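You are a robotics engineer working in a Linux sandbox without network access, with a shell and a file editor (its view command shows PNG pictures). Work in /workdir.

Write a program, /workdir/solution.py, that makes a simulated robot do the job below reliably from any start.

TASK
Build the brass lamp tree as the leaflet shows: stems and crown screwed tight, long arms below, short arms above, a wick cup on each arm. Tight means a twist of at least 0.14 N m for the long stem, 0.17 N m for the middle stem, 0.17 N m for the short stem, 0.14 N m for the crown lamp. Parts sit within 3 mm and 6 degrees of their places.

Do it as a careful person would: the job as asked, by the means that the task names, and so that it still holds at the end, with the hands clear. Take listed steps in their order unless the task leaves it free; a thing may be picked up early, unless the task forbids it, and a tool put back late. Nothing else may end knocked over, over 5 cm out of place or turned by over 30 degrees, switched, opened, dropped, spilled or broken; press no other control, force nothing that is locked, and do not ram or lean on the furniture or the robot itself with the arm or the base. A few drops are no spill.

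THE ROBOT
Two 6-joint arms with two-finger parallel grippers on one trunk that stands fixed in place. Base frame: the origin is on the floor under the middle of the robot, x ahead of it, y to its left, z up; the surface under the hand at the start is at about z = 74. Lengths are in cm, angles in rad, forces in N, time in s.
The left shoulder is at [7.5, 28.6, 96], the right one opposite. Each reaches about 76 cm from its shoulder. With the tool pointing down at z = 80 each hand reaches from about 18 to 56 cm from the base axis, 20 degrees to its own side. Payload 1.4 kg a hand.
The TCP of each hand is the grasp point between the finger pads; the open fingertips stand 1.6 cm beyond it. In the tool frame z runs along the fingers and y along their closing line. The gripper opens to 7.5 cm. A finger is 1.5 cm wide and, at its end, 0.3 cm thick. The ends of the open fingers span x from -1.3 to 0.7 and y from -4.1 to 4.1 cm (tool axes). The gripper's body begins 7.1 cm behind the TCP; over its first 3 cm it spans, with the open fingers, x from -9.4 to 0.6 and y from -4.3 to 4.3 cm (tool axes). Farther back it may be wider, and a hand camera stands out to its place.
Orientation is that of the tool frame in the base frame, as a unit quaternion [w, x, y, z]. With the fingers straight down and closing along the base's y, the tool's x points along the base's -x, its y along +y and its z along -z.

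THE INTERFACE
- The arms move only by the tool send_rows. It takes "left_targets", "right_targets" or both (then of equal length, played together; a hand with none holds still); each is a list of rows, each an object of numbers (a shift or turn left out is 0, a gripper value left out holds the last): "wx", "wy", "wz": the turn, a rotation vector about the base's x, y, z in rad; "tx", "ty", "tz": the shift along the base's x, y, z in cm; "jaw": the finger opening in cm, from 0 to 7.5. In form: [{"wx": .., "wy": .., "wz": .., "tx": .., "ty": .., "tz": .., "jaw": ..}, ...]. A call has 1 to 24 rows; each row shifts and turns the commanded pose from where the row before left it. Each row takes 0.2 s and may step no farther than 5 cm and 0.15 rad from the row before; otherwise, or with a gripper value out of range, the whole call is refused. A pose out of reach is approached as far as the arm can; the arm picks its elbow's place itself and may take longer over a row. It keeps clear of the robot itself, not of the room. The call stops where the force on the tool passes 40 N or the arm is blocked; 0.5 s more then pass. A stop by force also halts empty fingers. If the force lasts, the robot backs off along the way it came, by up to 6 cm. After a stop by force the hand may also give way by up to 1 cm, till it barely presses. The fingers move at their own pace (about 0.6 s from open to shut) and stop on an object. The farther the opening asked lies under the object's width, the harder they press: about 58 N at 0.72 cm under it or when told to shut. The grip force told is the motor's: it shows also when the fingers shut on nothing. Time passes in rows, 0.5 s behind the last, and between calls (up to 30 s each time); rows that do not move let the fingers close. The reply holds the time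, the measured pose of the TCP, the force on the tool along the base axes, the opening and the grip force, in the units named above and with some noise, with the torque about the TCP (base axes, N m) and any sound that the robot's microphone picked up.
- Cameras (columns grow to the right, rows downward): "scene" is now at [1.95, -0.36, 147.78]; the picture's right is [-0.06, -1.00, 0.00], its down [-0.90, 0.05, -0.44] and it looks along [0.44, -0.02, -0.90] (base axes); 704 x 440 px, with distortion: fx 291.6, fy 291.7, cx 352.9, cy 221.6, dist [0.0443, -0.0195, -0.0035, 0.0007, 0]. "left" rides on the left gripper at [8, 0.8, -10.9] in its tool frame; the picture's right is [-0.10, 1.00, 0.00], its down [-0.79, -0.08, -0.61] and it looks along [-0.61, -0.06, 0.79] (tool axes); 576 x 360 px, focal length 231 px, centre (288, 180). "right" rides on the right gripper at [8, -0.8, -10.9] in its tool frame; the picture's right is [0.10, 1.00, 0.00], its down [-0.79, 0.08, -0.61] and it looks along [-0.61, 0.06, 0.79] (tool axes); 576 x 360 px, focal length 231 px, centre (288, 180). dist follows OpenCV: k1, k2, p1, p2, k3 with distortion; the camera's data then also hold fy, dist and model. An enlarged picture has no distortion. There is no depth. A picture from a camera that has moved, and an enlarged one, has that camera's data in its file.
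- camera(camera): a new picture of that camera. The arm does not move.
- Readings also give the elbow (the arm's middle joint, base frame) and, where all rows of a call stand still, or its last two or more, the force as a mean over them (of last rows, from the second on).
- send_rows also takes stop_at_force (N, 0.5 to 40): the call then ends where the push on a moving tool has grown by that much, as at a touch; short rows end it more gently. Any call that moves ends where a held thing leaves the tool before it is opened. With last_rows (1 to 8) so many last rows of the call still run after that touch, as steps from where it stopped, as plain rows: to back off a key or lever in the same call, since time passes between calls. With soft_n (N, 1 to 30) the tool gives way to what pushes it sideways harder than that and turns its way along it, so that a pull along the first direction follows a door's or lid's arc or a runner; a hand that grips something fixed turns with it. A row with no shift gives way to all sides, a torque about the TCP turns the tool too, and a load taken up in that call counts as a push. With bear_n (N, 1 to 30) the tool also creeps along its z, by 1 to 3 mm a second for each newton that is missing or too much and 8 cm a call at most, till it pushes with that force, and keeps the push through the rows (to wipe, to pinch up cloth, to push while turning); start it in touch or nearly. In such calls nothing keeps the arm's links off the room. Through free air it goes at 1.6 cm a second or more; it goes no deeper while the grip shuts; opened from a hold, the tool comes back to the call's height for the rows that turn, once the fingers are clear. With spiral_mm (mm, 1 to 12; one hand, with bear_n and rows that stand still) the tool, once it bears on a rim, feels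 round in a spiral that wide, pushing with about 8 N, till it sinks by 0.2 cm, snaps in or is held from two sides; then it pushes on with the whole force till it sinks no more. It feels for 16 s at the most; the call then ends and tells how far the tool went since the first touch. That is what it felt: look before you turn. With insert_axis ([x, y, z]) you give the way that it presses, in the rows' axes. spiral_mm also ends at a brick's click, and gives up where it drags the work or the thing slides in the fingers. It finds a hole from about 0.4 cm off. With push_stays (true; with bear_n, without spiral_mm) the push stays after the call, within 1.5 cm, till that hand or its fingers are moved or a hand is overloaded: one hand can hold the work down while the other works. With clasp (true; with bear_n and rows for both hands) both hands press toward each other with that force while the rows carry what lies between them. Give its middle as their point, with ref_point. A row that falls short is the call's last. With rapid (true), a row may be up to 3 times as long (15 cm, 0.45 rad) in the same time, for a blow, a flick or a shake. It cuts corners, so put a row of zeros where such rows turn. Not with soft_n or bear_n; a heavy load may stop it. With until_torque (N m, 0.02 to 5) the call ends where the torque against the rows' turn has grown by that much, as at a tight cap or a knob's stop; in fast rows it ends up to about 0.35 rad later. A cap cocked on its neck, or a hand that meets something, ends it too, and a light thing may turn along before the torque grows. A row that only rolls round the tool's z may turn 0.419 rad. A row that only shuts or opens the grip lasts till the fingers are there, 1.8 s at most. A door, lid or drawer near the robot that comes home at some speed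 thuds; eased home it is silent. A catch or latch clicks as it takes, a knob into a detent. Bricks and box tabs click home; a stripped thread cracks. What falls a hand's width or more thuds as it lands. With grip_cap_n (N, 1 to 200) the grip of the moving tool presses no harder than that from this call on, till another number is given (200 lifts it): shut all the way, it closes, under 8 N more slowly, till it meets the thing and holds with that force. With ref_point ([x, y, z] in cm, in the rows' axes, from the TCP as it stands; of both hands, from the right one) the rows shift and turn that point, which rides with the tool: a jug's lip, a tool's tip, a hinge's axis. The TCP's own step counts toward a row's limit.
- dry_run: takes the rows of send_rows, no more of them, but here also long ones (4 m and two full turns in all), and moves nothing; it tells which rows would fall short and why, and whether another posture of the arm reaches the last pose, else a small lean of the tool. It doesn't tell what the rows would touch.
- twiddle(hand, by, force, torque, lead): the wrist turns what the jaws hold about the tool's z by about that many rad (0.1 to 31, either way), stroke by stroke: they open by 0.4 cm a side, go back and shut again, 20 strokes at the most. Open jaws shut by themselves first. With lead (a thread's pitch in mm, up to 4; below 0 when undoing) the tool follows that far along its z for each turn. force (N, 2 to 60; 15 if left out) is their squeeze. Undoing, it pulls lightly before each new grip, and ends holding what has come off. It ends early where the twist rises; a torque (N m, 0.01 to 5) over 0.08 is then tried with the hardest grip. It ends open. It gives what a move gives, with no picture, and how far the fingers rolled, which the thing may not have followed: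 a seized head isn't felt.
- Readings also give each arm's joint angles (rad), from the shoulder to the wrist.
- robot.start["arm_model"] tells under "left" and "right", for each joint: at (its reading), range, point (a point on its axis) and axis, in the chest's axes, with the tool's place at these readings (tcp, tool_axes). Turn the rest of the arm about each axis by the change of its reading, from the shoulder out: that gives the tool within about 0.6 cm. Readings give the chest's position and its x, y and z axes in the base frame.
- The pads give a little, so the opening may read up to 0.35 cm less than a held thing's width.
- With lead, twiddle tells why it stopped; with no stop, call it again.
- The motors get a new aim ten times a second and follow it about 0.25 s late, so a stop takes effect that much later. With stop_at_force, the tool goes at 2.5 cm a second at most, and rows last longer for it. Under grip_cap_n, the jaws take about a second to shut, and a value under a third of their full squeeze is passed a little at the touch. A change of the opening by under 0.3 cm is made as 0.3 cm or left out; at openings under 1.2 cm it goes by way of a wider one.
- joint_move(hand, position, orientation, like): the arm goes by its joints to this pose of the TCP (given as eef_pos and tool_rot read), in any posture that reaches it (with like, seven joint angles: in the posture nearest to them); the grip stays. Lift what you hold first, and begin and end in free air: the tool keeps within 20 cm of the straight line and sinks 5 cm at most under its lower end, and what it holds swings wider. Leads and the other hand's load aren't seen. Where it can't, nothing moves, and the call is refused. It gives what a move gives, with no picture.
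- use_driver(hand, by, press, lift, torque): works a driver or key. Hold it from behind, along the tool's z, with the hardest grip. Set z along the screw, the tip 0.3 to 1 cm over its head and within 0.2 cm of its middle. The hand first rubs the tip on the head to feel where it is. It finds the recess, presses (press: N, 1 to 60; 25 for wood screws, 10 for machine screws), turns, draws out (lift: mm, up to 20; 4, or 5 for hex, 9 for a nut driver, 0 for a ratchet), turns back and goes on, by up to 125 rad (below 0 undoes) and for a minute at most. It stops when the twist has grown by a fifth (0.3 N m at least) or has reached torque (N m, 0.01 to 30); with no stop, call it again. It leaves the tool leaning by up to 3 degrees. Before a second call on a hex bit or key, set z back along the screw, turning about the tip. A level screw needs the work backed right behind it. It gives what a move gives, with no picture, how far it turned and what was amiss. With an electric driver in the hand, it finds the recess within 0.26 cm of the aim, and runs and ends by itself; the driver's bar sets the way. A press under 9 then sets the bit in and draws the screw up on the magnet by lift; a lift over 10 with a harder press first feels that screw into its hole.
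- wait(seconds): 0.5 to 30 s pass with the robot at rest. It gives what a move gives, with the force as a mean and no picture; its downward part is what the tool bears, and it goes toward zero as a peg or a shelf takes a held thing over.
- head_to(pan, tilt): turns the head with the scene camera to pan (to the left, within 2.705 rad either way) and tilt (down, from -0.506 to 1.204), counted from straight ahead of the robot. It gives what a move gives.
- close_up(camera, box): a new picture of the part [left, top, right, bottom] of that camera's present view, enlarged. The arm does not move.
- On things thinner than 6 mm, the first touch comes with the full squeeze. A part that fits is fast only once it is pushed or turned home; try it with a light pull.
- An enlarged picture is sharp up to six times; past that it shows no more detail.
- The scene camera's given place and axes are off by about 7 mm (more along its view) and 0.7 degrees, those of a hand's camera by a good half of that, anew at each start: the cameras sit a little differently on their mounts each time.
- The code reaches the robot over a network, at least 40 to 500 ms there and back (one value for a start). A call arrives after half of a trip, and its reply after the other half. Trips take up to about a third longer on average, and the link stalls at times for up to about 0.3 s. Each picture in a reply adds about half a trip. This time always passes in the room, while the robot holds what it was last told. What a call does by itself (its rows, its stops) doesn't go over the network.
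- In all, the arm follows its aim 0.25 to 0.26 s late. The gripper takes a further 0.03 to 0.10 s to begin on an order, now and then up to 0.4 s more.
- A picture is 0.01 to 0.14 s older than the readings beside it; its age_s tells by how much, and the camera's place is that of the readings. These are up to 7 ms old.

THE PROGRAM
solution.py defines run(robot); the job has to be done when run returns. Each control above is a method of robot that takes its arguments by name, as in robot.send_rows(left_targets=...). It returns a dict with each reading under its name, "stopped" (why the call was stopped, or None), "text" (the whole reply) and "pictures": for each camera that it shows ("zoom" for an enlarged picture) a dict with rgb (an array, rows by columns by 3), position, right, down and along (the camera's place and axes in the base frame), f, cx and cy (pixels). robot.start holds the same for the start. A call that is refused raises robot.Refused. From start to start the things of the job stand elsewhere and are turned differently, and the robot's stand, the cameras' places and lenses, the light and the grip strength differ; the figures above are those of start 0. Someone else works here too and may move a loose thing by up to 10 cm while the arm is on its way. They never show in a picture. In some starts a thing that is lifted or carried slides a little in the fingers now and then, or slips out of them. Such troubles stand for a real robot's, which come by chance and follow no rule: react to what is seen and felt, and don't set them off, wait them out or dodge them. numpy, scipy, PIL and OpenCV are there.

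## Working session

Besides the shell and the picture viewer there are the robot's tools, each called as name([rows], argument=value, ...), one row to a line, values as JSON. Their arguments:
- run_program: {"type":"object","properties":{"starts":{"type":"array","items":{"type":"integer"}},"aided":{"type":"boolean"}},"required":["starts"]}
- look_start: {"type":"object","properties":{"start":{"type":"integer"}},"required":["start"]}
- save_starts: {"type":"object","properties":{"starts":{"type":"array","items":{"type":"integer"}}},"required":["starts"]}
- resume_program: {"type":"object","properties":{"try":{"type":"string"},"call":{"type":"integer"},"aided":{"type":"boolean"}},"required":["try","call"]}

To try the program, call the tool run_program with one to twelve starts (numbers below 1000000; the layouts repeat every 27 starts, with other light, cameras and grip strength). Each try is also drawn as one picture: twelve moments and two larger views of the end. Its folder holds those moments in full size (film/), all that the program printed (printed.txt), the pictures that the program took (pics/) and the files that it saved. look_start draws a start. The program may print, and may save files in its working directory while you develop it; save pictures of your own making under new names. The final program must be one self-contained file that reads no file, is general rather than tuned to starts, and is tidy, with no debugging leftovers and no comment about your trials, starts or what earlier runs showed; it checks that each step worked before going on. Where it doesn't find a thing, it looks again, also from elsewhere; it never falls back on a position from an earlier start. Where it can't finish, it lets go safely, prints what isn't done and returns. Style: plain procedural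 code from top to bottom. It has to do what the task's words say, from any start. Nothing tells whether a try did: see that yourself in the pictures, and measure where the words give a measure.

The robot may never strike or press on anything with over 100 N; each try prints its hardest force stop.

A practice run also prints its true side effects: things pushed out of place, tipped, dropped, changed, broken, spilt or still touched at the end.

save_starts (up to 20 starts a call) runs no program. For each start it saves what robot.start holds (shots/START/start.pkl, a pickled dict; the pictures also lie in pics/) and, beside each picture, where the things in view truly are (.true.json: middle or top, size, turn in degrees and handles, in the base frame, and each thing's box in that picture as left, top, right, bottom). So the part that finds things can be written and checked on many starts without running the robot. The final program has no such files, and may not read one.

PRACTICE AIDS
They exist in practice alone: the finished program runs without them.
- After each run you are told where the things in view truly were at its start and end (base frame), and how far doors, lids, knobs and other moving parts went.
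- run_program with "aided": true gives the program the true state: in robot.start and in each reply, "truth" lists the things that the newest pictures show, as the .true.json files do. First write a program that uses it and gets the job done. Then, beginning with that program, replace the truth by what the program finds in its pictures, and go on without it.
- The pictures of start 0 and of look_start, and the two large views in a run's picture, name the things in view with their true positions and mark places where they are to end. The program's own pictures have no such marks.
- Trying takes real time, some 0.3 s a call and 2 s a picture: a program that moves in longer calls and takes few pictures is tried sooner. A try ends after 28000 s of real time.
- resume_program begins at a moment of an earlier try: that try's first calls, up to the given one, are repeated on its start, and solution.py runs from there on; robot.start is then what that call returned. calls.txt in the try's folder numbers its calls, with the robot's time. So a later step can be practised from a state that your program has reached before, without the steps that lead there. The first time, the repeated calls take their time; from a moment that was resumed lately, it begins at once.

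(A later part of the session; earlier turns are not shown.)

```bash
cd /workdir && cat src/40_fit* src/50_find*
```

```text
# ---------------------------------------------------------------- fitting shapes to the edges in pictures
# A frame is a dict with its pose "T" in its "parent" frame (or the room) and perhaps a "shape".
# A view is a picture with its pinhole figures and the frame of its camera.

def placed(frame):
    return frame["T"] if frame.get("parent") is None else placed(frame["parent"]) @ frame["T"]


def lineage(frame):
    return [] if frame is None else [frame] + lineage(frame.get("parent"))


def without(frames, frame):
    return [f for f in frames if f is not frame]


def middle(frame):
    return apply(placed(frame), frame["shape"]["middle"])


def make_view(picture, camera):
    return {"rgb": picture["rgb"], "f": picture["f"], "centre": np.array([picture["cx"], picture["cy"]]) - 0.5,
            "camera": camera, "levels": {}}


def project(view, points):
    """Pixels and depths of points of the room."""
    local = apply(inverse(placed(view["camera"])), points)
    depth = np.maximum(local[..., 2], 0.1)
    return view["f"] * local[..., :2] / depth[..., None] + view["centre"], depth


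def in_picture(view, pixels, border=2):
    return np.all((pixels > border) & (pixels < np.array(view["rgb"].shape[1::-1]) - 1 - border), -1)


def paint(canvas, view, frame, value, corner=(0, 0)):
    """Fills the silhouette of a frame's shape on a canvas that begins at that corner of the view."""
    relative = inverse(placed(view["camera"])) @ placed(frame)
    for solid in frame["shape"]["solids"]:
        local = apply(relative, solid["slices"])
        pixels = view["f"] * local[..., :2] / np.maximum(local[..., 2:], 0.5) + view["centre"] - corner
        for outline in np.round(pixels * 8).astype(np.int32):
            cv2.fillPoly(canvas, [cv2.convexHull(outline) if "at" in solid else outline], value, shift=3)
    for x, y, z, radius in carry_balls(relative, frame["shape"].get("balls", np.zeros((0, 4)))):
        if z > radius + 2:
            centre = view["f"] * np.array([x, y]) / z + view["centre"] - corner
            cv2.circle(canvas, centre.astype(int).tolist(), int(view["f"] * (1.2 * radius + 0.1) / z), value, -1)
    return canvas


def hidden_from(eye, points, frames, margin=0.08):
    hidden = np.zeros(len(points), bool)
    if not len(points):
        return hidden
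    centre = points.mean(0)
    reach, sight = norm(points - centre).max(), unit(eye - centre)
    for frame in frames:
        offset = middle(frame) - centre
        if norm(offset - sight * max(offset @ sight, 0)) < reach + frame["shape"]["radius"]:
            back = inverse(placed(frame))
            hidden[~hidden] = hidden_by(frame["shape"], apply(back, points[~hidden]), apply(back, eye), margin)
    return hidden


def visible_edges(view, frame, others, most=420):
    """The contour of a frame's shape, as far as the view shows it."""
    T, eye = placed(frame), placed(view["camera"])[:3, 3]
    local_eye = apply(inverse(T), eye)
    points, tangents, outward = contour(frame["shape"], local_eye)
    room = apply(T, points)
    across_sight = norm(np.cross(tangents, unit(local_eye - points))) > 0.3
    keep = np.flatnonzero(in_picture(view, project(view, room)[0]) & across_sight)
    keep = keep[::1 + len(keep) // (2 * most)]
    keep = keep[~hidden_by(frame["shape"], points[keep], local_eye, -0.025)]
    keep = keep[~hidden_from(eye, room[keep], [o for o in others if o is not frame])]
    return points[keep], tangents[keep], outward[keep]


def edge_geometry(view, frame, edges):
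    """Room points, pixels and picture normals of edges, and how a shift in the room moves them."""
    T, camera = placed(frame), placed(view["camera"])
    relative = inverse(camera) @ T
    local = apply(relative, edges[0])
    plane = np.cross(local, edges[1] @ relative[:3, :3].T)
    plane[np.sum(plane * (edges[2] @ relative[:3, :3].T), 1) < 0] *= -1
    plane /= norm(plane[:, :2])[:, None] + 1e-12
    scale = view["f"] / np.maximum(local[:, 2:], 0.1)
    return apply(T, edges[0]), scale * local[:, :2] + view["centre"], plane[:, :2], scale * plane @ camera[:3, :3].T


def against_background(view, frame, edges, pixels, normals, others):
    """Which edges have something other than brass behind them."""
    cell = 0.07 * view["f"] / project(view, middle(frame))[1]
    beyond = pixels / cell + 2 * normals
    corner = beyond.min(0) - 1
    canvas = np.zeros((beyond.max(0) - corner + 2).astype(int)[::-1], np.uint8)
    coarse = dict(view, f=view["f"] / cell, centre=view["centre"] / cell)
    for thing in [frame] + [o for o in others if o is not frame and norm(middle(o) - middle(frame)) < 12]:
        if thing.get("kind") in KIT:
            paint(canvas, coarse, thing, 1, corner)
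    column, line = np.round(beyond - corner).astype(int).T
    return (norm(edges[2]) > 0) & (canvas[line, column] == 0) & (frame.get("kind") in KIT)


def colours_at(view, pixels, step):
    """Colours at pixels (rows by columns by 2), from a copy of the picture as coarse as step."""
    level = int(np.clip(np.log2(max(step, 1)) + 0.4, 0, 4))
    levels = view["levels"]
    for k in range(level + 1):
        if k not in levels:
            levels[k] = cv2.pyrDown(levels[k - 1]) if k else cv2.GaussianBlur(view["rgb"], (0, 0), 0.6)
    where = (pixels / 2 ** level).astype(np.float32)
    return cv2.remap(levels[level], where, None, cv2.INTER_LINEAR, borderMode=cv2.BORDER_REPLICATE).astype(np.float32)


def yellowness(rgb):
    """About 0.7 on brass, 0.35 on wood and 0 on the table, the leaflet and the robot."""
    warm = (rgb[..., 0] + rgb[..., 1]) / 2
    return (warm - rgb[..., 2]) / (warm + 6)


def contrast(a, b):
    change = a - b
    grey = (change[..., 0] + change[..., 1] + change[..., 2]) / 3
    brightness = (a[..., 1] + b[..., 1]) / 2
    return np.sqrt((grey ** 2 + 1.5 * norm(change - grey[..., None]) ** 2) * 100 / (brightness + 20))


def edge_strength(inner, outer, beyond, along, is_rim):
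    """0 to 1: how much colours look like the sides of an edge; a rim is yellow within, but not beyond."""
    strength = np.maximum(contrast(inner, outer) - 0.8 * along - 1.5, 0)
    fall = np.clip((yellowness(inner) - yellowness(outer)) / 0.2 + 0.4, 0, 1)
    plain = np.clip((0.55 - yellowness(beyond)) / 0.15, 0, 1)
    return strength / (strength + 8) * np.where(is_rim, 0.2 + 0.8 * fall * plain, np.float32(0.75))


def edge_candidates(view, pixels, normals, is_rim, spread):
    """Offsets along each normal at which the picture has an edge, and those edges' strengths."""
    step = max(1.0, spread / 2.5)
    offsets = np.arange(-9, 10) * step
    line = pixels[:, None] + offsets[:, None] * normals[:, None]
    sideways = (normals[:, ::-1] * [step, -step])[:, None]
    one, two = colours_at(view, line + sideways, step), colours_at(view, line - sideways, step)
    colour = (one + two + colours_at(view, line, step)) / 3
    slope = norm(colour[:, 2:] - colour[:, :-2])
    before, here, after = slope[:, :-2], slope[:, 1:-1], slope[:, 2:]
    along = contrast(one, two)[:, 2:-2]
    strength = edge_strength(colour[:, 1:-3], colour[:, 3:-1], colour[:, 4:], along, is_rim[:, None])
    strength *= (here >= before) & (here > after)
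    fine = np.clip(0.5 * (after - before) / np.maximum(2 * here - before - after, 1e-6), -0.5, 0.5)
    best = np.argsort(-strength, 1)[:, :4]
    return np.take_along_axis(offsets[2:-2] + fine * step, best, 1), np.take_along_axis(strength, best, 1)


def belief(frame, shift_sigma, turn_sigma):
    """A frame set free for fitting, with how far it may lie from its present pose (parent's axes)."""
    return frame, frame["T"].copy(), np.diag(1 / np.r_[np.ones(3) * shift_sigma, np.ones(3) * turn_sigma] ** 2)


def fit(pairs, beliefs, others=(), spreads=(0.2, 0.1, 0.05, 0.02)):
    """Moves the freed frames until the shapes lie on the pictures' edges.

    pairs are (view, frame); spreads are the search widths in cm, pass by pass. Returns for each pair the
    share of its visible contour that met an edge and the number of its points, and the poses' covariance.
    """
    index = {id(frame): 6 * k for k, (frame, _, _) in enumerate(beliefs)}
    size = 6 * len(beliefs)
    for spread in spreads:
        terms = []
        for k, (view, frame) in enumerate(pairs):
            edges = visible_edges(view, frame, others)
            if len(edges[0]) >= 6:
                _, pixels, normals, gain = edge_geometry(view, frame, edges)
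                width = max(0.8, spread * np.median(norm(gain)))
                is_rim = against_background(view, frame, edges, pixels, normals, others)
                terms.append((k, edges, pixels, width, *edge_candidates(view, pixels, normals, is_rim, width)))
        shares, counts = np.zeros(len(pairs)), np.zeros(len(pairs))
        for narrowing in (1.0, 0.8, 0.6):
            hessian, gradient = np.zeros((size, size)), np.zeros(size)
            for frame, expected, information in beliefs:
                part = slice(index[id(frame)], index[id(frame)] + 6)
                hessian[part, part] += information
                gradient[part] += information @ difference(expected, frame["T"])
            for k, edges, first_pixels, width, offsets, strengths in terms:
                view, frame = pairs[k]
                points, pixels, normals, gain = edge_geometry(view, frame, edges)
                errors = offsets - np.sum((pixels - first_pixels) * normals, 1)[:, None]
                odds = strengths ** 2 * np.exp(-0.5 * (errors / max(width * narrowing, 0.7)) ** 2)
                total = odds.sum(1)
                trust = total / (total + 0.03)
                shares[k], counts[k] = trust.mean(), len(trust)
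                error = (odds * errors).sum(1) / (total + 1e-9)
                scale = np.median(norm(gain))
                weight = trust / max(width * 0.7, 1.0, 0.035 * scale) ** 2 / max(1, len(trust) / 120)
                blocks, columns = [], []
                moving, watching = lineage(frame), lineage(view["camera"])
                for sign, chain, shared in ((1, moving, watching), (-1, watching, moving)):
                    for link in chain:
                        if id(link) in index and not any(link is s for s in shared):
                            axes = np.eye(3) if link.get("parent") is None else placed(link["parent"])[:3, :3]
                            lever = np.cross(points - placed(link)[:3, 3], gain)
                            blocks += [sign * gain @ axes, sign * lever @ axes]
                            columns += range(index[id(link)], index[id(link)] + 6)
                if blocks:
                    J = np.hstack(blocks)
                    rim = weight * (norm(edges[2]) > 0)  # a silhouette may look a little too wide all round
                    weighted = J.T * weight - np.outer(J.T @ rim, rim) / (rim.sum() + (0.02 * scale) ** -2)
                    hessian[np.ix_(columns, columns)] += weighted @ J
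                    gradient[columns] += weighted @ error
            step = np.linalg.solve(hessian, gradient)
            for frame, _, _ in beliefs:
                frame["T"] = nudged(frame["T"], step[index[id(frame)]:][:6])
    return shares, counts, np.linalg.inv(hessian)


def likely_shifts(view, frames, others, reach, count=2):
    """Shifts in the room, across the line of sight and within reach, that bring the frames onto edges."""
    found = [(frame, visible_edges(view, frame, others, 150)) for frame in frames]
    found = [(frame, edges, *edge_geometry(view, frame, edges)) for frame, edges in found if len(edges[0]) >= 6]
    if not found:
        return [np.zeros(3)]
    points, pixels, normals = (np.vstack([f[k] for f in found]) for k in (2, 3, 4))
    is_rim = np.concatenate([against_background(view, *f[:2], *f[3:5], others) for f in found])
    scale = view["f"] / np.median(project(view, points)[1])
    step = max(1.0, scale * max(0.07, reach / 22))
    span = int(reach * scale / step) + 1
    corner = pixels.min(0) - (span + 2) * step
    cells = np.round((pixels - corner) / step).astype(int)
    grid = corner + step * np.dstack(np.meshgrid(*(np.arange(n + span + 3) for n in cells.max(0))))
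    sector = np.round(np.arctan2(normals[:, 1], normals[:, 0]) / (np.pi / 6)).astype(int) % 12
    around = [colours_at(view, grid + step * np.array([np.cos(a), np.sin(a)]), step) for a in np.arange(12) * np.pi / 6]
    score = np.zeros((2 * span + 1, 2 * span + 1), np.float32)
    for k in np.unique(sector):
        along = contrast(around[(k + 3) % 12], around[k - 3])
        both = edge_strength(around[k - 6], around[k], around[k], along, np.array([False, True])[:, None, None])
        for (u, v), rim in zip(cells[sector == k], is_rim[sector == k]):
            score += both[int(rim), v - span:v + span + 1, u - span:u + span + 1]
    score = cv2.GaussianBlur(score, (0, 0), 0.7)
    peaks = np.argwhere((score == cv2.dilate(score, np.ones((5, 5)))) & (score >= 0.75 * score.max()))
    peaks = sorted(peaks, key=lambda p: -score[p[0], p[1]])[:count]
    return [placed(view["camera"])[:3, :2] @ (p[::-1] - span) * step / scale for p in peaks]


# ---------------------------------------------------------------- finding things in a picture of the table

def stitched(pictures):
    """One picture from enlarged ones that were all taken from the same place."""
    f = pictures[0]["f"]
    spans = [(np.array([[0, 0], p["rgb"].shape[1::-1]]) - [p["cx"], p["cy"]]) * f / p["f"] for p in pictures]
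    corner = np.floor(np.min(spans, (0, 1)))
    rgb = np.zeros((*np.ceil(np.max(spans, (0, 1)) - corner).astype(int)[::-1], 3), np.uint8)
    for p, span in zip(pictures, spans):
        (left, top), (right, bottom) = (span - corner + [[2], [-1]]).astype(int)
        grid = np.dstack(np.meshgrid(np.arange(left, right), np.arange(top, bottom))) + corner + 0.5
        where = grid * p["f"] / f + [p["cx"] - 0.5, p["cy"] - 0.5]
        rgb[top:bottom, left:right] = cv2.remap(p["rgb"], where.astype(np.float32), None, cv2.INTER_CUBIC)
    return {"rgb": rgb, "f": f, "cx": -corner[0], "cy": -corner[1]}


def on_level(view, pixels, height):
    """Where the lines of sight through pixels meet a level plane."""
    camera = placed(view["camera"])
    rays = np.insert((np.asarray(pixels, float) - view["centre"]) / view["f"], 2, 1, -1) @ camera[:3, :3].T
    return camera[:3, 3] + rays * (height - camera[2, 3]) / np.minimum(rays[..., 2:], -0.02)


def shrunk(view, factor):
    rgb = cv2.resize(view["rgb"], None, fx=1 / factor, fy=1 / factor, interpolation=cv2.INTER_AREA)
    return dict(view, rgb=rgb, f=view["f"] / factor, centre=(view["centre"] + 0.5) / factor - 0.5, levels={})


def materials(rgb):
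    """Masks of what looks like brass, wood, the green table and paper."""
    rgb = rgb.astype(np.float32)
    red, green, blue = rgb[..., 0], rgb[..., 1], rgb[..., 2]
    yellow = yellowness(rgb)
    brass = (yellow + np.maximum(green - 185, 0) / 150 + 0.2 * (green > 0.95 * red) > 0.54) & (yellow > 0.2)
    brass |= (red > 243) & (green > 238)
    wood = ~brass & (yellow > 0.17) & (red > green) & (green > 45)
    cloth = ~brass & (green > 1.1 * red) & (green > blue)
    paper = (blue > 150) & (abs(yellow) < 0.17)
    return [mask.astype(np.uint8) for mask in (brass, wood, cloth, paper)]


def blobs(mask, least):
    """The pixels (column, row) of each patch of at least so many, the largest first."""
    _, labels, stats, _ = cv2.connectedComponentsWithStats(mask)
    order = [k for k in np.argsort(-stats[:, 4]) if k and stats[k, 4] >= least]
    return [np.argwhere(labels[y:y + h, x:x + w].T == k) + [x, y] for k in order for x, y, w, h in [stats[k, :4]]]


def opened(mask, size):
    return cv2.morphologyEx(mask, cv2.MORPH_OPEN, np.ones((size, size), np.uint8))


def floor_under(points, boards):
    """The height of the table or of a board under each point."""
    floor = np.full(points.shape[:-1], TABLE)
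    for board in boards:
        x, y, _ = np.moveaxis(apply(inverse(board["T"]), points), -1, 0)
        half_x, half_y, top = board["shape"]["box"][1]
        height = np.where((x > half_x - RAIL + 0.1) & (board["kind"] == "rack"), top, BOARD)
        floor = np.where((abs(x) < half_x - 0.1) & (abs(y) < half_y - 0.1), TABLE + height, floor)
    return floor


def settle(view, thing, boards):
    """Slides a thing along the line of sight until it rests on the table or a board."""
    sight = placed(view["camera"])[:3, 3] - middle(thing)
    points = apply(thing["T"], skin(thing["shape"]))
    lifts = (TABLE - points[:, 2].min() + np.arange(0, 3.3, 0.05))[:, None] * sight / sight[2]
    tried = points + lifts[:, None]
    clear = np.mean(tried[..., 2] < floor_under(tried, boards) - 0.06, 1) < 0.01
    thing["T"] = moved(thing["T"], lifts[np.argmax(clear)])


def near_board(point, boards, reach):
    return any(shape_distance(b["shape"], apply(inverse(b["T"]), point)) < reach for b in boards)


def find_boards(view, small, wood):
    boards = []
    for pixels in blobs(opened(wood, 5), 1500)[:4]:
        (x, y), size, angle = cv2.minAreaRect(on_level(small, pixels[::3], TABLE + 1.2)[:, :2].astype(np.float32))
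        kind = "rack" if max(size) > 22 else "peg board"
        if 11 < max(size) < 36 and min(size) > 3.5 and all(b["kind"] != kind for b in boards):
            yaw = wrap(np.radians(angle) + (np.pi / 2 if size[0] > size[1] else 0), np.pi)
            tries = []
            for extra in (-0.04, 0, 0.04, np.pi):
                board = make_thing(kind, shift(x, y, TABLE) @ turn(2, yaw + extra))
                board["T"] = moved(board["T"], likely_shifts(view, [board], [], 3.0)[0])
                settle(view, board, [])
                shares, _, _ = fit([(view, board)], [belief(board, [1, 1, 0.001], [1e-4, 1e-4, 0.1])],
                                   spreads=(0.3, 0.2, 0.1, 0.06))
                tries.append((shares[0], board))
            share, board = max(tries, key=lambda t: t[0])
            boards += [board] * bool(share > 0.3)
    return boards


def attitudes(kind, leaning):
    """Rests and rotations in which to look for a kind: lying on the table, or propped up anyhow."""
    rests = RESTS[kind]
    if leaning and "arm" in kind:
        rests = [(roll, pitch) for roll in (0, 30, -30, 60, -60, 90, -90, 120, -120) for pitch in (-18, 2, 22)]
    elif leaning:
        rests = [(0, pitch) for pitch in ((55, 70, 82, 95, 108, 122) if "stem" in kind else (12, 28, 50, 85))]
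    found = []
    for rest, (roll, pitch) in enumerate(np.radians(rests)):
        yaws = [0] if pitch == 0 and "arm" not in kind else np.arange(24) * np.pi / 12
        found += [(rest, turn(2, yaw) @ turn(1, pitch) @ turn(0, roll)) for yaw in yaws]
    return found


def best_cover(small, evidence, pixels, kind, R):
    """How well a kind, turned by R, can cover the patch of those pixels, and the thing that does so."""
    shape, centre = SHAPES[kind], on_level(small, pixels.mean(0), TABLE + 1.2)
    scale = small["f"] / project(small, centre)[1]
    half = int(shape["radius"] * scale * 1.2) + 2
    corner = np.round(pixels.mean(0)).astype(int) - half
    thing = make_thing(kind, moved(R, centre - apply(R, shape["middle"])))
    stamp = paint(np.zeros((2 * half, 2 * half), np.uint8), small, thing, 1, corner)
    x, y, w, h = cv2.boundingRect(stamp)
    start = np.minimum(pixels.min(0), pixels.max(0) - [w, h]) - 4
    size = np.maximum(pixels.max(0), pixels.min(0) + [w, h]) + 5 - start
    window = cv2.getRectSubPix(evidence, size.tolist(), (start + (size - 1) / 2).tolist())
    scores = cv2.matchTemplate(window, stamp[y:y + h, x:x + w].astype(np.float32), cv2.TM_CCORR)
    _, score, _, best = cv2.minMaxLoc(scores)
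    slide = placed(small["camera"])[:3, :2] @ (start + best - corner - [x, y]) / scale
    return score / len(pixels), dict(thing, T=moved(thing["T"], slide))


def silhouette_guesses(small, evidence, pixels, kinds, leaning):
    """A few different things whose silhouettes cover the patch well."""
    soft, rough, hopeless = cv2.GaussianBlur(evidence, (0, 0), 1.0), [], set()
    for kind in kinds:
        for rest, R in attitudes(kind, leaning):
            if kind not in hopeless:
                score = best_cover(small, soft, pixels, kind, R)[0]
                rough.append((score, (kind, rest), R))
                hopeless |= {kind} if score < -3.5 else set()
    rough = sorted(rough, key=lambda g: -g[0])[:150]
    varied = [g for k, g in enumerate(rough) if sum(better[1] == g[1] for better in rough[:k]) < 2][:14]
    guesses = [max((best_cover(small, evidence, pixels, kind, turn(2, yaw) @ R) for yaw in (-0.09, 0, 0.09)),
                   key=lambda g: g[0]) for _, (kind, _), R in varied]
    guesses.sort(key=lambda g: oddness(g[1]) - g[0])
    return [thing for score, thing in guesses[:6] if score > guesses[0][0] - 0.2]


def oddness(thing):
    """A small handicap for a thing that has fallen over."""
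    return 0.07 * (thing["T"][2, 2] < 0.9 and "arm" not in thing["kind"] and "stem" not in thing["kind"])


def overlap(small, evidence, thing, pixels):
    """1 where a thing's silhouette is just the patch of those pixels, less where either stands out."""
    corner = np.round(project(small, middle(thing))[0]).astype(int) - 110
    stamp = paint(np.zeros((221, 221), np.uint8), small, thing, 1, corner)
    window = cv2.getRectSubPix(evidence, (221, 221), (corner + 110.0).tolist())
    local = np.clip(pixels - corner, 0, 220)
    covered = cv2.dilate(stamp, None)[local[:, 1], local[:, 0]].sum()
    bare = -np.minimum(window, 0)[cv2.erode(stamp, None) > 0].sum()
    return covered / len(pixels), bare / max(stamp.sum(), 1)


def turn_to_slots(views, hub, others):
    """Turns a hub about its axis until its slots lie on the dark places of its face."""
    angles = np.arange(120) * np.pi / 60
    period = 120 // SLOTS[hub["kind"]]
    darkness = np.zeros(120)
    for view in views:
        eye = placed(view["camera"])[:3, 3]
        face = HUB_HEIGHT * (apply(inverse(placed(hub)), eye)[2] > 0)
        ring = apply(placed(hub) @ turn(2, angles), [(SLOT_RADIUS + d, 0, face) for d in (-0.2, 0, 0.2)])
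        pixels = project(view, ring)[0]
        covered = hidden_from(eye, ring.reshape(-1, 3), [o for o in others if o is not hub]).reshape(120, 3)
        seen = in_picture(view, pixels) & ~covered
        if seen.sum() > 30:
            red = colours_at(view, pixels, 1)[..., 0]
            darkness += np.sum(seen * np.clip(0.55 - red / (np.percentile(red[seen], 70) + 1), -0.15, 0.3), 1)
    folded = darkness.reshape(-1, period).sum(0)
    best = np.argmax(sum(np.roll(folded, k) * (5 - abs(k)) for k in range(-4, 5)))
    hub["T"] = hub["T"] @ turn(2, wrap(angles[best], angles[period]))


def identify(view, small, evidence, pixels, kinds, boards, others):
    """The thing that a patch of brass shows, or None."""
    best = (0, {"quality": 0})
    by_board = near_board(on_level(small, pixels.mean(0), TABLE + 1.2), boards, 5)
    for leaning in (False, True)[:1 + by_board]:
        for thing in silhouette_guesses(small, evidence, pixels, kinds, leaning):
            settle(view, thing, boards)
            tilt = 0.25 if leaning else 0.02 if "arm" in thing["kind"] or thing["T"][2, 2] < 0.9 else 0.002
            for spreads in ((0.25, 0.15, 0.1), (0.07, 0.04)):
                if "hub" in thing["kind"]:
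                    turn_to_slots([view], thing, others)
                shares, _, _ = fit([(view, thing)], [belief(thing, [1, 1, tilt * 4], [tilt, tilt, 0.3])], others, spreads)
                settle(view, thing, boards)
            covered, bare = overlap(small, evidence, thing, pixels)
            thing["quality"] = 0.6 * shares[0] + 0.4 * covered - 2 * bare - 0.02 * leaning - oddness(thing)
            best = max(best, (thing["quality"] + 0.5 * covered, thing), key=lambda b: b[0])
        if best[1]["quality"] > 0.84:
            break
    return best[1] if best[1]["quality"] > 0.52 else None


def brass_evidence(small, region, boards):
    """1 where the view shows a part, -1 where it shows none, about 0 where the rail could hide one."""
    brass, wood, _, _ = materials(small["rgb"])
    wooden, rail = np.zeros_like(brass), np.zeros_like(brass)
    for board in boards:
        paint(wooden, small, board, 1)
        if board["kind"] == "rack":
            paint(rail, small, dict(board, shape=RAIL_SHAPE), 1)
    pale = wood & cv2.dilate(brass, None, iterations=4) | (small["rgb"][..., 0] > 200) & region
    brass |= pale & (1 - cv2.dilate(wooden, None, iterations=2))
    _, labels, stats, _ = cv2.connectedComponentsWithStats(1 - brass, connectivity=4)
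    return np.where(brass | (stats[labels, 4] < 110), 1, np.where(rail, -0.15, -1)).astype(np.float32)


def find_parts(view, small, region, kinds, boards, known):
    """Things of those kinds in a region of the small view, apart from the known frames, and the places of other brass."""
    evidence = brass_evidence(small, region, boards)
    found, puzzles, covers, given_up = [], [], list(known), np.zeros_like(region)
    for _ in range(45):
        if covers:
            taken = np.zeros_like(region)
            for frame in covers:
                paint(taken, small, frame, 1)
            evidence[cv2.dilate(taken, None, iterations=2) > 0] = 0
        patches = blobs(((evidence > 0) & (region > 0) & (given_up == 0)).astype(np.uint8), 45)
        if not patches:
            break
        thing = identify(view, small, evidence, patches[0], kinds, boards, boards + known + found)
        covers = [thing] if thing else []
        found += covers
        if not thing:
            given_up[patches[0][:, 1], patches[0][:, 0]] = 1
            puzzles.append(on_level(small, patches[0].mean(0), TABLE + 1.2))
    return found, puzzles


def find_table(small, cloth, paper):
    """The table's outline in the room, the ends of the leaflet's lower edge, and the free top's mask."""
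    green = 1 - opened(1 - opened(cloth, 7), 25)
    outline = cv2.convexHull(blobs(green, 1)[0].astype(np.int32))
    region = cv2.erode(cv2.fillPoly(np.zeros_like(cloth), [outline], 1), None, iterations=3)
    leaflet = None
    for pixels in blobs(opened(paper, 3) & region, 1500)[:1]:
        sheet = cv2.convexHull(pixels.astype(np.int32))
        cv2.fillPoly(region, [sheet], 0)
        corners = on_level(small, cv2.approxPolyDP(sheet, 4, True)[:, 0], TABLE)
        sides = np.stack([corners, np.roll(corners, -1, 0)], 1)
        leaflet = min(sides, key=lambda s: s[:, 0].mean() - 2 * min(abs(s[0, 1] - s[1, 1]), 20))
    return on_level(small, outline[:, 0], TABLE)[:, :2].astype(np.float32), leaflet, region
```

```bash
cd /workdir && cat src/60_motion* src/65_look*
```

```text
# ---------------------------------------------------------------- moving the arms
# An arm's errors are the offsets of its joints' readings, the shift and turn of its shoulder, and how much
# each joint sags. Besides, friction leaves each joint short of its aim by bias + way * friction, which is
# added to the aims and learnt anew from every move.

USUAL_ERRORS = np.r_[0, 0, 0, 0, 0, -0.01, 0, 0, -0.1, 0, -0.013, 0, 0, 2.2e-4, 0.4e-4, 5.4e-4, 8e-4, 0]
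ERROR_SPREADS = np.r_[0.007, 0.004, 0.005, 0.04, 0.03, 0.04, 1.4, 1, 0.3, 0.004, 0.005, 0.015, np.full(6, 1e-4)]
FRICTION = np.array([0.0075, 0.0045, 0.005, 0.017, 0.014, 0.0135])
FRICTION_BY_LEVER = np.array([0, 5.2e-4, 5.5e-4, 2e-4, 6e-4, 0])
USUAL_BIAS = np.array([0, -0.003, -0.0035, -0.001, 0, 0.003])
STIFFNESS = np.array([7000, 7000, 7000, 950, 900, 1000])
JOINT_SCATTER = np.array([0.002, 0.0025, 0.003, 0.002, 0.0015, 0.002])
PARKED = {side: np.array([1.5 * sign, 0, 1.55, 1.3, 0, 0]) for side, sign in SIDE.items()}


def check(worked, trouble):
    """A step that fails raises RuntimeError; the robot then looks again and plans anew."""
    if not worked:
        raise RuntimeError(trouble)


def read_joints(reply, side):
    """Joint angles, made finer with the tool pose that is read beside them."""
    j, s = reply[side + "_joint angles"], SIDE[side]
    q = np.array([-s * j[0], j[1], j[3], j[4], s * (j[5] - np.pi / 2), -s * j[6]])
    T = pose(Rotation.from_quat(np.roll(reply[side + "_tool_rot"], -1)).as_matrix(), reply[side + "_eef_pos"])
    weights = np.repeat([0.06, 0.6], 3)
    J = jacobian(SHOULDERS[side], q) * weights[:, None]
    return q + np.linalg.solve(J.T @ J + np.eye(6), J.T @ (weights * difference(T, forward(SHOULDERS[side], q))))


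def jacobian_at(base, q, point):
    """How the joints move and turn a point of the tool."""
    J = jacobian(base, q)
    J[:3] += np.cross(J[3:].T, forward(base, q)[:3, :3] @ point).T
    return J


def sag_levers(q):
    return -jacobian_at(np.eye(4), q, (-4, 0, -9))[2]


def make_hand(robot, side):
    """A hand is the frame of its tool, with all that is known of its arm."""
    hand = {"robot": robot, "side": side, "parent": None, "held": None, "errors": USUAL_ERRORS.copy(),
            "bias": np.zeros(6), "friction": np.zeros(6), "reply": robot.start,
            "aim": forward(SHOULDERS[side], read_joints(robot.start, side))}
    hand["camera"] = {"T": camera_mount(side), "parent": hand, "name": side, "lens": robot.start["pictures"][side]}
    reset_base(hand)
    return hand


def reset_base(hand):
    """Drops the correction that pictures gave for the place where the hand was."""
    hand["base"] = nudged(SHOULDERS[hand["side"]], hand["errors"][6:12])
    take_readings(hand, hand["reply"])


def take_readings(hand, reply):
    read = read_joints(reply, hand["side"])
    offset = hand["errors"][:6] + hand["errors"][12:] * sag_levers(read)
    hand.update(q=read + offset, offset=offset, jaw=reply[hand["side"] + "_gripper_width"], reply=reply)
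    hand["T"] = forward(hand["base"], hand["q"])
    arm = carry_balls(inverse(hand["T"]), arm_balls(hand["base"], hand["q"]))
    hand["shape"] = ball_shape(np.vstack([gripper_balls(hand["jaw"]), arm]))


def learn_errors(hand, sightings):
    """Fits the arm's errors to sightings: joint readings, the tool's true pose and its covariance."""
    for _ in range(5):
        errors = hand["errors"]
        base = nudged(SHOULDERS[hand["side"]], errors[6:12])
        hessian = np.diag(ERROR_SPREADS ** -2)
        gradient = hessian @ (USUAL_ERRORS - errors)
        for read, T, covariance in sightings:
            q = read + errors[:6] + errors[12:] * sag_levers(read)
            J, by_base = jacobian(base, q), np.eye(6)
            by_base[:3, 3:] = np.cross(np.eye(3), T[:3, 3] - base[:3, 3]).T
            A = np.hstack([J, by_base, J * sag_levers(read)])
            miss = difference(T, forward(base, q))
            weight = np.linalg.inv(2 * covariance + np.diag(np.repeat([0.07, 0.003], 3) ** 2))
            weight /= np.sqrt(1 + miss @ weight @ miss / 12)
            hessian, gradient = hessian + A.T @ weight @ A, gradient + A.T @ weight @ miss
        hand["errors"] = errors + np.linalg.solve(hessian, gradient)
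    reset_base(hand)


def joint_room(hand, q):
    """How far the nearest joint is from the end of its range, or from folding the hand onto the upper arm."""
    room = np.array(np.minimum(q - hand["offset"] - LOWEST, HIGHEST + hand["offset"] - q).min(-1))
    folded = (room > 0) & (q[..., 2] + q[..., 3] > 2.8)
    if folded.any():
        frames = links(hand["base"], q[folded])
        outmost = apply(inverse(frames[1]) @ frames[-1], OUTMOST[:, :3])
        gap = norm(outmost - np.maximum(outmost[..., 2:], 0) * UP) - OUTMOST[:, 3]
        room[folded] = np.minimum(room[folded], (gap.min(-1) - 6.5) / 20)
    return room


def send(hand, steps, **options):
    """Sends the tool's aim through poses, and the jaws to openings. Tells why it was stopped, if it was."""
    for first in range(0, len(steps), 24):
        rows, aim = [], hand["aim"]
        for step in steps[first:first + 24]:
            if np.ndim(step):
                rows.append(dict(zip(("tx", "ty", "tz", "wx", "wy", "wz"), difference(step, aim).tolist())))
                aim = step
            else:
                rows.append({"jaw": float(step)})
        take_readings(hand, hand["robot"].send_rows(**{hand["side"] + "_targets": rows}, **options))
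        if hand["reply"]["stopped"] or "out of reach" in hand["reply"]["text"]:
            hand["aim"] = forward(SHOULDERS[hand["side"]], hand["q"] - hand["offset"])
            return hand["reply"]["stopped"] or "out of reach"
        hand["aim"] = aim
    return None


def restate_aim(hand):
    """Gives the arm its aim as a whole pose, since a stop leaves it known only roughly."""
    quaternion = np.roll(Rotation.from_matrix(hand["aim"][:3, :3]).as_quat(), 1)
    take_readings(hand, hand["robot"].joint_move(hand=hand["side"], position=hand["aim"][:3, 3].tolist(), orientation=quaternion.tolist(),
                                                 like=hand["reply"][hand["side"] + "_joint angles"]))


def aims_through(hand, corners, pace=1.0):
    """Aims of the tool, a row apart, that take the joints' aims along straight lines through these corners."""
    base, aims = SHOULDERS[hand["side"]], []
    corners = np.clip([joints_for(base, hand["aim"]), *(corners - hand["offset"])], LOWEST - [0, 0, 0.05, 0, 0, 0], HIGHEST)
    for a, b in zip(corners, corners[1:]):
        J = jacobian(base, np.linspace(a, b, 9))
        count = int(max(norm(J[:, :3] @ (b - a)).max() / 4.6, norm(J[:, 3:] @ (b - a)).max() / 0.14) / pace) + 1
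        aims += list(forward(base, np.linspace(a, b, count + 1)[1:]))
    return aims


def droop(hand, q, carrying=True):
    """How far the aims must lie from the joints to bear the arm and its load."""
    weight = WEIGHTS[hand["held"]["kind"]] * carrying if hand["held"] else 0
    return USUAL_BIAS + hand["bias"] + weight * jacobian(hand["base"], q)[2] / STIFFNESS


def follow(hand, path, pace=1.0, free=True, carrying=True, before=(), after=(), may_stop=False, **options):
    """Moves the joints through a path, making up for their friction; free says that the tool touches nothing."""
    corners, here, way = [], hand["q"], np.full(6, np.nan)
    for q in path:
        last_way, way = way, np.sign(q - here) * (abs(q - here) > 0.0005)
        lag = droop(hand, q, carrying) + way * (FRICTION + FRICTION_BY_LEVER * abs(sag_levers(q)) + hand["friction"])
        if np.any(way != last_way):
            corners.append(here + lag)
        corners.append(q + lag)
        last, here = here, q
    aims = aims_through(hand, corners, pace)
    stopped = send(hand, [*before, *aims, *after] + aims[-1:] * (1 + (abs(here - last).max() > 0.05)), rapid=pace > 1, **options)
    check(may_stop or not stopped, "the " + hand["side"] + " arm was stopped: " + str(stopped))
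    check(may_stop or abs(here - hand["q"]).max() < 0.25, "the " + hand["side"] + " arm does not follow")
    if free:
        surprise = np.clip(here - hand["q"], -0.03, 0.03) * abs(way) * 0.8
        surprise += 0.003 * way * (way * (hand["q"] - last) < np.minimum(0.0015, 0.4 * abs(here - last)))
        friction = np.clip(hand["friction"] + 0.3 * surprise * way, -0.006, 0.012)
        hand["bias"] = np.clip(hand["bias"] + surprise - way * (friction - hand["friction"]), -0.06, 0.06)
        hand["friction"] = friction


def glide(hand, goal, pace=0.3, **options):
    """Takes the tool straight to a pose."""
    step = difference(goal, hand["T"])
    count = int(max(norm(step[:3]) / 2, norm(step[3:]) / 0.13)) + 1
    follow(hand, [joints_for(hand["base"], nudged(hand["T"], step * (k + 1) / count)) for k in range(count)], pace, **options)


def set_jaws(hand, jaw, **options):
    """Aims the joints at where they stand, so that the arm neither presses nor springs, and moves the jaws."""
    aims = aims_through(hand, [hand["q"] + droop(hand, hand["q"], False)])
    send(hand, [*aims, aims[-1], jaw], **options)


def home_in(hand, goal, point=(0, 0, 0), within=(0.08, 0.08, 0.12), turned_within=0.012):
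    """Brings the tool to a pose, most exactly at that point of it, by the joints that do it best."""
    weights = 1 / np.r_[within, np.full(3, turned_within)]
    choices = (np.arange(1, 64)[:, None] >> np.arange(6)) % 2
    for _ in range(7):
        miss = weights * difference(goal @ shift(*point), hand["T"] @ shift(*point))
        if norm(miss[:3]) < 1 and norm(miss[3:]) < 2:
            break
        J = weights[:, None] * jacobian_at(hand["base"], hand["q"], point)
        steps = np.linalg.pinv(J * choices[:, None], 1e-3) @ miss
        cost = norm(steps @ J.T - miss) ** 2 + choices @ (0.3 * (norm(J.T) * JOINT_SCATTER) ** 2 + 0.02)
        follow(hand, [hand["q"] + np.clip(steps[np.argmin(cost)], -0.2, 0.2)])


# ---------------------------------------------------------------- looking
# The world holds the robot, its hands, the scene camera, the boards, the loose things and the tree.

# How far a thing may lie from where it is believed to be: the spreads of its shift and of its turn.
GRIP_PLAY = (0.2, 0.05, 0.2), (0.03, 0.1, 0.03)
TABLE_PLAY = (0.3, 0.3, 0.08), (0.03, 0.03, 0.1)
FOOT_PLAY = (0.1, 0.1, 0.01), (1e-4, 1e-4, 0.01)
SEAT_PLAY = {"four-slot hub": (0.01, (0.001, 0.001, 0.05)), "three-slot hub": (0.01, (0.001, 0.001, 0.05)),
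             "long arm": (0.02, 0.015), "short arm": (0.02, 0.015)}


def frames_in(world):
    hands = list(world["hands"].values())
    return world["boards"] + world["loose"] + world["tree"] + hands + [h["held"] for h in hands if h["held"]]


def pixels_in(camera, points):
    """Where points of the room lie in a camera's whole picture."""
    lens = camera["lens"]
    local = apply(inverse(placed(camera)), points)
    flat = local[..., :2] / np.maximum(local[..., 2:], 0.1)
    square = np.minimum(norm(flat)[..., None] ** 2, 2)
    k1, k2 = lens["dist"][:2] if lens.get("dist") is not None else (0, 0)
    return lens["f"] * flat * (1 + k1 * square + k2 * square ** 2) + [lens["cx"], lens["cy"]]


def picture_size(camera):
    return np.array(camera["lens"]["rgb"].shape[1::-1])


def enlarged(world, camera, corner, size):
    corner = np.clip(corner, 0, picture_size(camera) - size)
    return world["robot"].close_up(camera=camera["name"], box=np.r_[corner, corner + size].tolist())["pictures"]["zoom"]


def view_of(world, camera, points, border=0.6):
    """An enlarged view that holds these points of the room, with a border in cm."""
    whole = picture_size(camera)
    pixels = np.clip(pixels_in(camera, points), 0, whole)
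    spare = border * camera["lens"]["f"] / norm(points - placed(camera)[:3, 3]).min()
    size = whole * np.clip(np.max((np.ptp(pixels, axis=0) + 2 * spare) / whole), 1 / 6, 1)
    return make_view(enlarged(world, camera, (pixels.min(0) + pixels.max(0) - size) / 2, size), camera)


def whole_view(world, camera):
    return make_view(world["robot"].camera(camera=camera["name"])["pictures"][camera["name"]], camera)


def overview(world):
    """One fine view of the whole table from the scene camera."""
    camera = world["scene"]
    pixels = pixels_in(camera, np.array([(x, y, TABLE) for x in (17, 86) for y in (-66, 57)]))
    pixels, size = np.clip(pixels, 0, picture_size(camera)), picture_size(camera) / 4.4
    columns, lines = (np.linspace(low, high - side, int((high - low - side) / (0.88 * side)) + 2)
                      for low, high, side in zip(pixels.min(0), pixels.max(0), size))
    return make_view(stitched([enlarged(world, camera, (u, v), size) for v in lines for u in columns]), camera)


def still_view(world, camera, points, border=0.6):
    """An enlarged view whose camera stays where it is now."""
    return view_of(world, dict(camera, T=placed(camera), parent=None), points, border)


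def points_of(frame):
    return apply(placed(frame), skin(frame["shape"]))


def match(shares, counts):
    """The share of all fitted contours that met an edge."""
    return shares @ counts / max(counts.sum(), 1)


def missing_kinds(world):
    present = [frame.get("kind") for frame in frames_in(world)]
    return [kind for kind, count in KIT.items() if present.count(kind) < count]


def take_in(world, found):
    """Adds found things to the loose ones, the surest first, as far as the kit lacks them and their places are free."""
    for thing in sorted(found, key=lambda t: -t["quality"]):
        shared = [np.mean(shape_distance(other["shape"], apply(inverse(placed(other)), points_of(thing))) < 0.5)
                  for other in world["loose"] + world["tree"]]
        if thing["kind"] in missing_kinds(world) and max(shared, default=0) < 0.45:
            world["loose"].append(thing)


def leaflet_frame(edge):
    """A slab that leans back from the leaflet's lower edge."""
    along = (edge[1] - edge[0]) * np.sign(edge[1, 1] - edge[0, 1])
    half = norm(along) / 2 + 0.5
    return {"T": shift(*edge.mean(0)) @ turn(2, np.arctan2(-along[0], along[1])),
            "shape": make_shape([plate([(0, 0), (20, 0), (20, 30), (12, 30)], -half, half, 5)])}


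def first_survey(world):
    """Finds the table, the leaflet, the boards and the parts. Returns the view that showed them."""
    view = overview(world)
    small = shrunk(view, view["f"] / 640)
    _, wood, cloth, paper = materials(small["rgb"])
    region = find_table(small, cloth, paper)[2]
    world["boards"] = find_boards(view, small, wood & region)
    take_in(world, find_parts(view, small, region, list(KIT), world["boards"], [])[0])
    return view


def note_table(world, view):
    small = shrunk(view, view["f"] / 640)
    world["table"], edge, _ = find_table(small, *materials(small["rgb"])[2:])
    world["fixtures"] = [] if edge is None else [leaflet_frame(edge)]


def sighting(world, hand):
    """The tool's true pose as its camera sees it among the things on the table, with the pairs that show it."""
    view = whole_view(world, dict(hand["camera"]))
    tool = view["camera"]["parent"] = {"T": hand["T"], "shape": hand["shape"], "read": hand["q"] - hand["offset"]}
    eye = placed(view["camera"])
    seen = [f for f in world["boards"] + world["loose"]
            if in_picture(view, project(view, middle(f))[0]) and norm(middle(f) - eye[:3, 3]) < 50]
    if len(seen) < 3:
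        return None
    tool["pairs"], tries = [(view, frame) for frame in seen], []
    depth = np.median([project(view, middle(frame))[1] for frame in seen])
    for roll in (0, -0.07, 0.07):
        rolled = eye @ turn(2, roll)
        tool["T"] = rolled @ inverse(hand["camera"]["T"])
        slide = likely_shifts(view, seen, [tool], 0.16 * depth, 1)[0]
        aimed = pose(swing(rolled[:3, 2] * depth + 0.7 * slide, rolled[:3, 2]) @ rolled[:3, :3], rolled[:3, 3])
        tool["T"] = aimed @ inverse(hand["camera"]["T"])
        shares, counts, covariance = fit(tool["pairs"], [belief(tool, 1, 0.05)], [tool], (0.9, 0.5, 0.3, 0.15, 0.06))
        tries.append((match(shares, counts), tool["T"], covariance))
        if tries[-1][0] > 0.66:
            break
    share, tool["T"], tool["covariance"] = max(tries, key=lambda t: t[0])
    return tool if share > 0.52 else None


def adjust_all(world, view, tools):
    """Fits the scene camera, the things and the tools' poses to all their views together."""
    things = world["boards"] + world["loose"]
    beliefs = [belief(world["scene"], 0.5, 0.01)] + [belief(tool, 1, 0.05) for tool in tools]
    for thing in things:
        lifted = thing["kind"] in KIT and near_board(middle(thing), world["boards"], 4)
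        tilt = 0.05 if lifted else 0.02 if thing["T"][2, 2] < 0.999 else 0.001
        beliefs.append(belief(thing, [2, 2, 0.3 if lifted else 0.01 + tilt], [tilt, tilt, 0.1]))
    pairs = [(view, thing) for thing in things] + [pair for tool in tools for pair in tool["pairs"]]
    fit(pairs, beliefs, things, (0.15, 0.08, 0.04))


def find_mount(world, hand):
    """Measures how a hand's camera sits, from the outlines of the open fingers."""
    camera, fingers = hand["camera"], {"T": np.eye(4), "parent": hand, "shape": finger_outlines()}
    views = [whole_view(world, camera), make_view(enlarged(world, camera, (178, 110), np.array([220, 138])), camera)]
    given, tries = belief(camera, 0.4, 0.005), []
    for slide in likely_shifts(views[1], [fingers], [], 1.0):
        for depth in (-0.6, 0, 0.6):
            camera["T"] = moved(given[1], -slide @ hand["T"][:3, :3]) @ shift(0, 0, depth)
            shares, _, _ = fit([(view, fingers) for view in views], [given], spreads=(0.2, 0.15, 0.1, 0.05, 0.03))
            tries.append((shares.mean(), camera["T"]))
    share, best = max(tries, key=lambda t: t[0])
    camera["T"] = best if share > 0.7 else given[1]
    return share > 0.7


def refit(view, frames, free, shift_sigma, turn_sigma, others, reach=1.0):
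    """Fits one free frame so that the frames lie on a view's edges, searching farther if need be."""
    pairs, given = [(view, frame) for frame in frames], belief(free, shift_sigma, turn_sigma)
    sense = -1 if any(free is link for link in lineage(view["camera"])) else 1
    axes = np.eye(3) if free.get("parent") is None else placed(free["parent"])[:3, :3]
    best = (0, given[1])
    for slide in likely_shifts(view, frames, others, reach) + [np.zeros(3)]:
        free["T"] = moved(given[1], sense * slide @ axes)
        shares, counts, _ = fit(pairs, [given], others, (0.15, 0.08, 0.04, 0.025))
        best = max(best, (match(shares, counts) * (counts.sum() > 25), free["T"]), key=lambda b: b[0])
        if best[0] > 0.68:
            break
    free["T"] = best[1] if best[0] > 0.35 else given[1]
    return best[0]


def refit_thing(view, hand, thing, play, others):
    """Fits a thing to a view; one in the hand may have turned between the fingers."""
    given, best = thing["T"], (0, thing["T"])
    turns = [(1, 0)] + [(axis, sense * angle) for angle in (0.2, 0.45) for axis in (1, 0, 2) for sense in (1, -1)]
    for axis, angle in turns if thing is hand["held"] else turns[:1]:
        thing["T"] = shift(0, 0, 1) @ turn(axis, angle) @ shift(0, 0, -1) @ given
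        share = refit(view, [thing], thing, *play, others) - 0.1 * abs(angle)
        best = max(best, (share, thing["T"]), key=lambda b: b[0])
        if best[0] > 0.66:
            break
    thing["T"] = best[1] if best[0] > 0.4 else given
    return best[0]


def look_at(world, hand, thing):
    """Whether the hand's camera shows a thing about where it is believed to be; notes just where."""
    view = view_of(world, hand["camera"], points_of(thing), 1.0)
    return refit_thing(view, hand, thing, GRIP_PLAY if thing is hand["held"] else TABLE_PLAY, frames_in(world)) > 0.48


def watch(world, hand, thing, play, part):
    """Measures from all three cameras how a thing lies to the seat of a part. Tells whether it was seen."""
    others, support = frames_in(world), part["parent"]
    seat = (placed(support) @ part["seat"])[:3, 3]
    points = np.vstack([points_of(thing), seat + 3 * np.eye(3), seat - 3 * np.eye(3)])
    near = [p for p in without(world["tree"], thing) if norm(middle(p) - seat) < p["shape"]["radius"] + 5]
    views = [view_of(world, hand["camera"], points)]
    beliefs = [belief(hand, 0.15, 0.003), belief(world["tree"][0], *FOOT_PLAY)]
    refit(views[0], near, hand, 0.2, 0.003, others, 0.8)
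    refit_thing(views[0], hand, thing, play, others)
    beliefs += [belief(thing, *play)] + [belief(link, *SEAT_PLAY[link["kind"]]) for link in lineage(support) if link["kind"] in SEAT_PLAY]
    for camera in (world["scene"], world["hands"][OTHER[hand["side"]]]["camera"]):
        pixel = pixels_in(camera, seat)
        if np.all((pixel > 10) & (pixel < picture_size(camera) - 10)):
            view = still_view(world, camera, points)
            given = belief(view["camera"], 0.2, 0.002)
            if refit(view, near + [thing], view["camera"], 0.2, 0.002, others, 0.8) > 0.45:
                views.append(view)
                beliefs.append(given)
    before = inverse(placed(support)) @ placed(thing)  # DEV
    shares, counts, _ = fit([(view, frame) for view in views for frame in near + [thing]], beliefs, others, (0.15, 0.08, 0.04, 0.025))
    say('  watch', len(views), '%.2f' % match(shares, counts), shares[len(near)::len(near) + 1].round(2), counts[len(near)::len(near) + 1], (10 * difference(inverse(placed(support)) @ placed(thing), before)[:3]).round(1))  # DEV
    for view in views: snap(view, near + [thing], others, 'w')  # DEV
    hand["base"] = hand["T"] @ inverse(forward(np.eye(4), hand["q"]))
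    return match(shares[len(near)::len(near) + 1], counts[len(near)::len(near) + 1]) > 0.48
```

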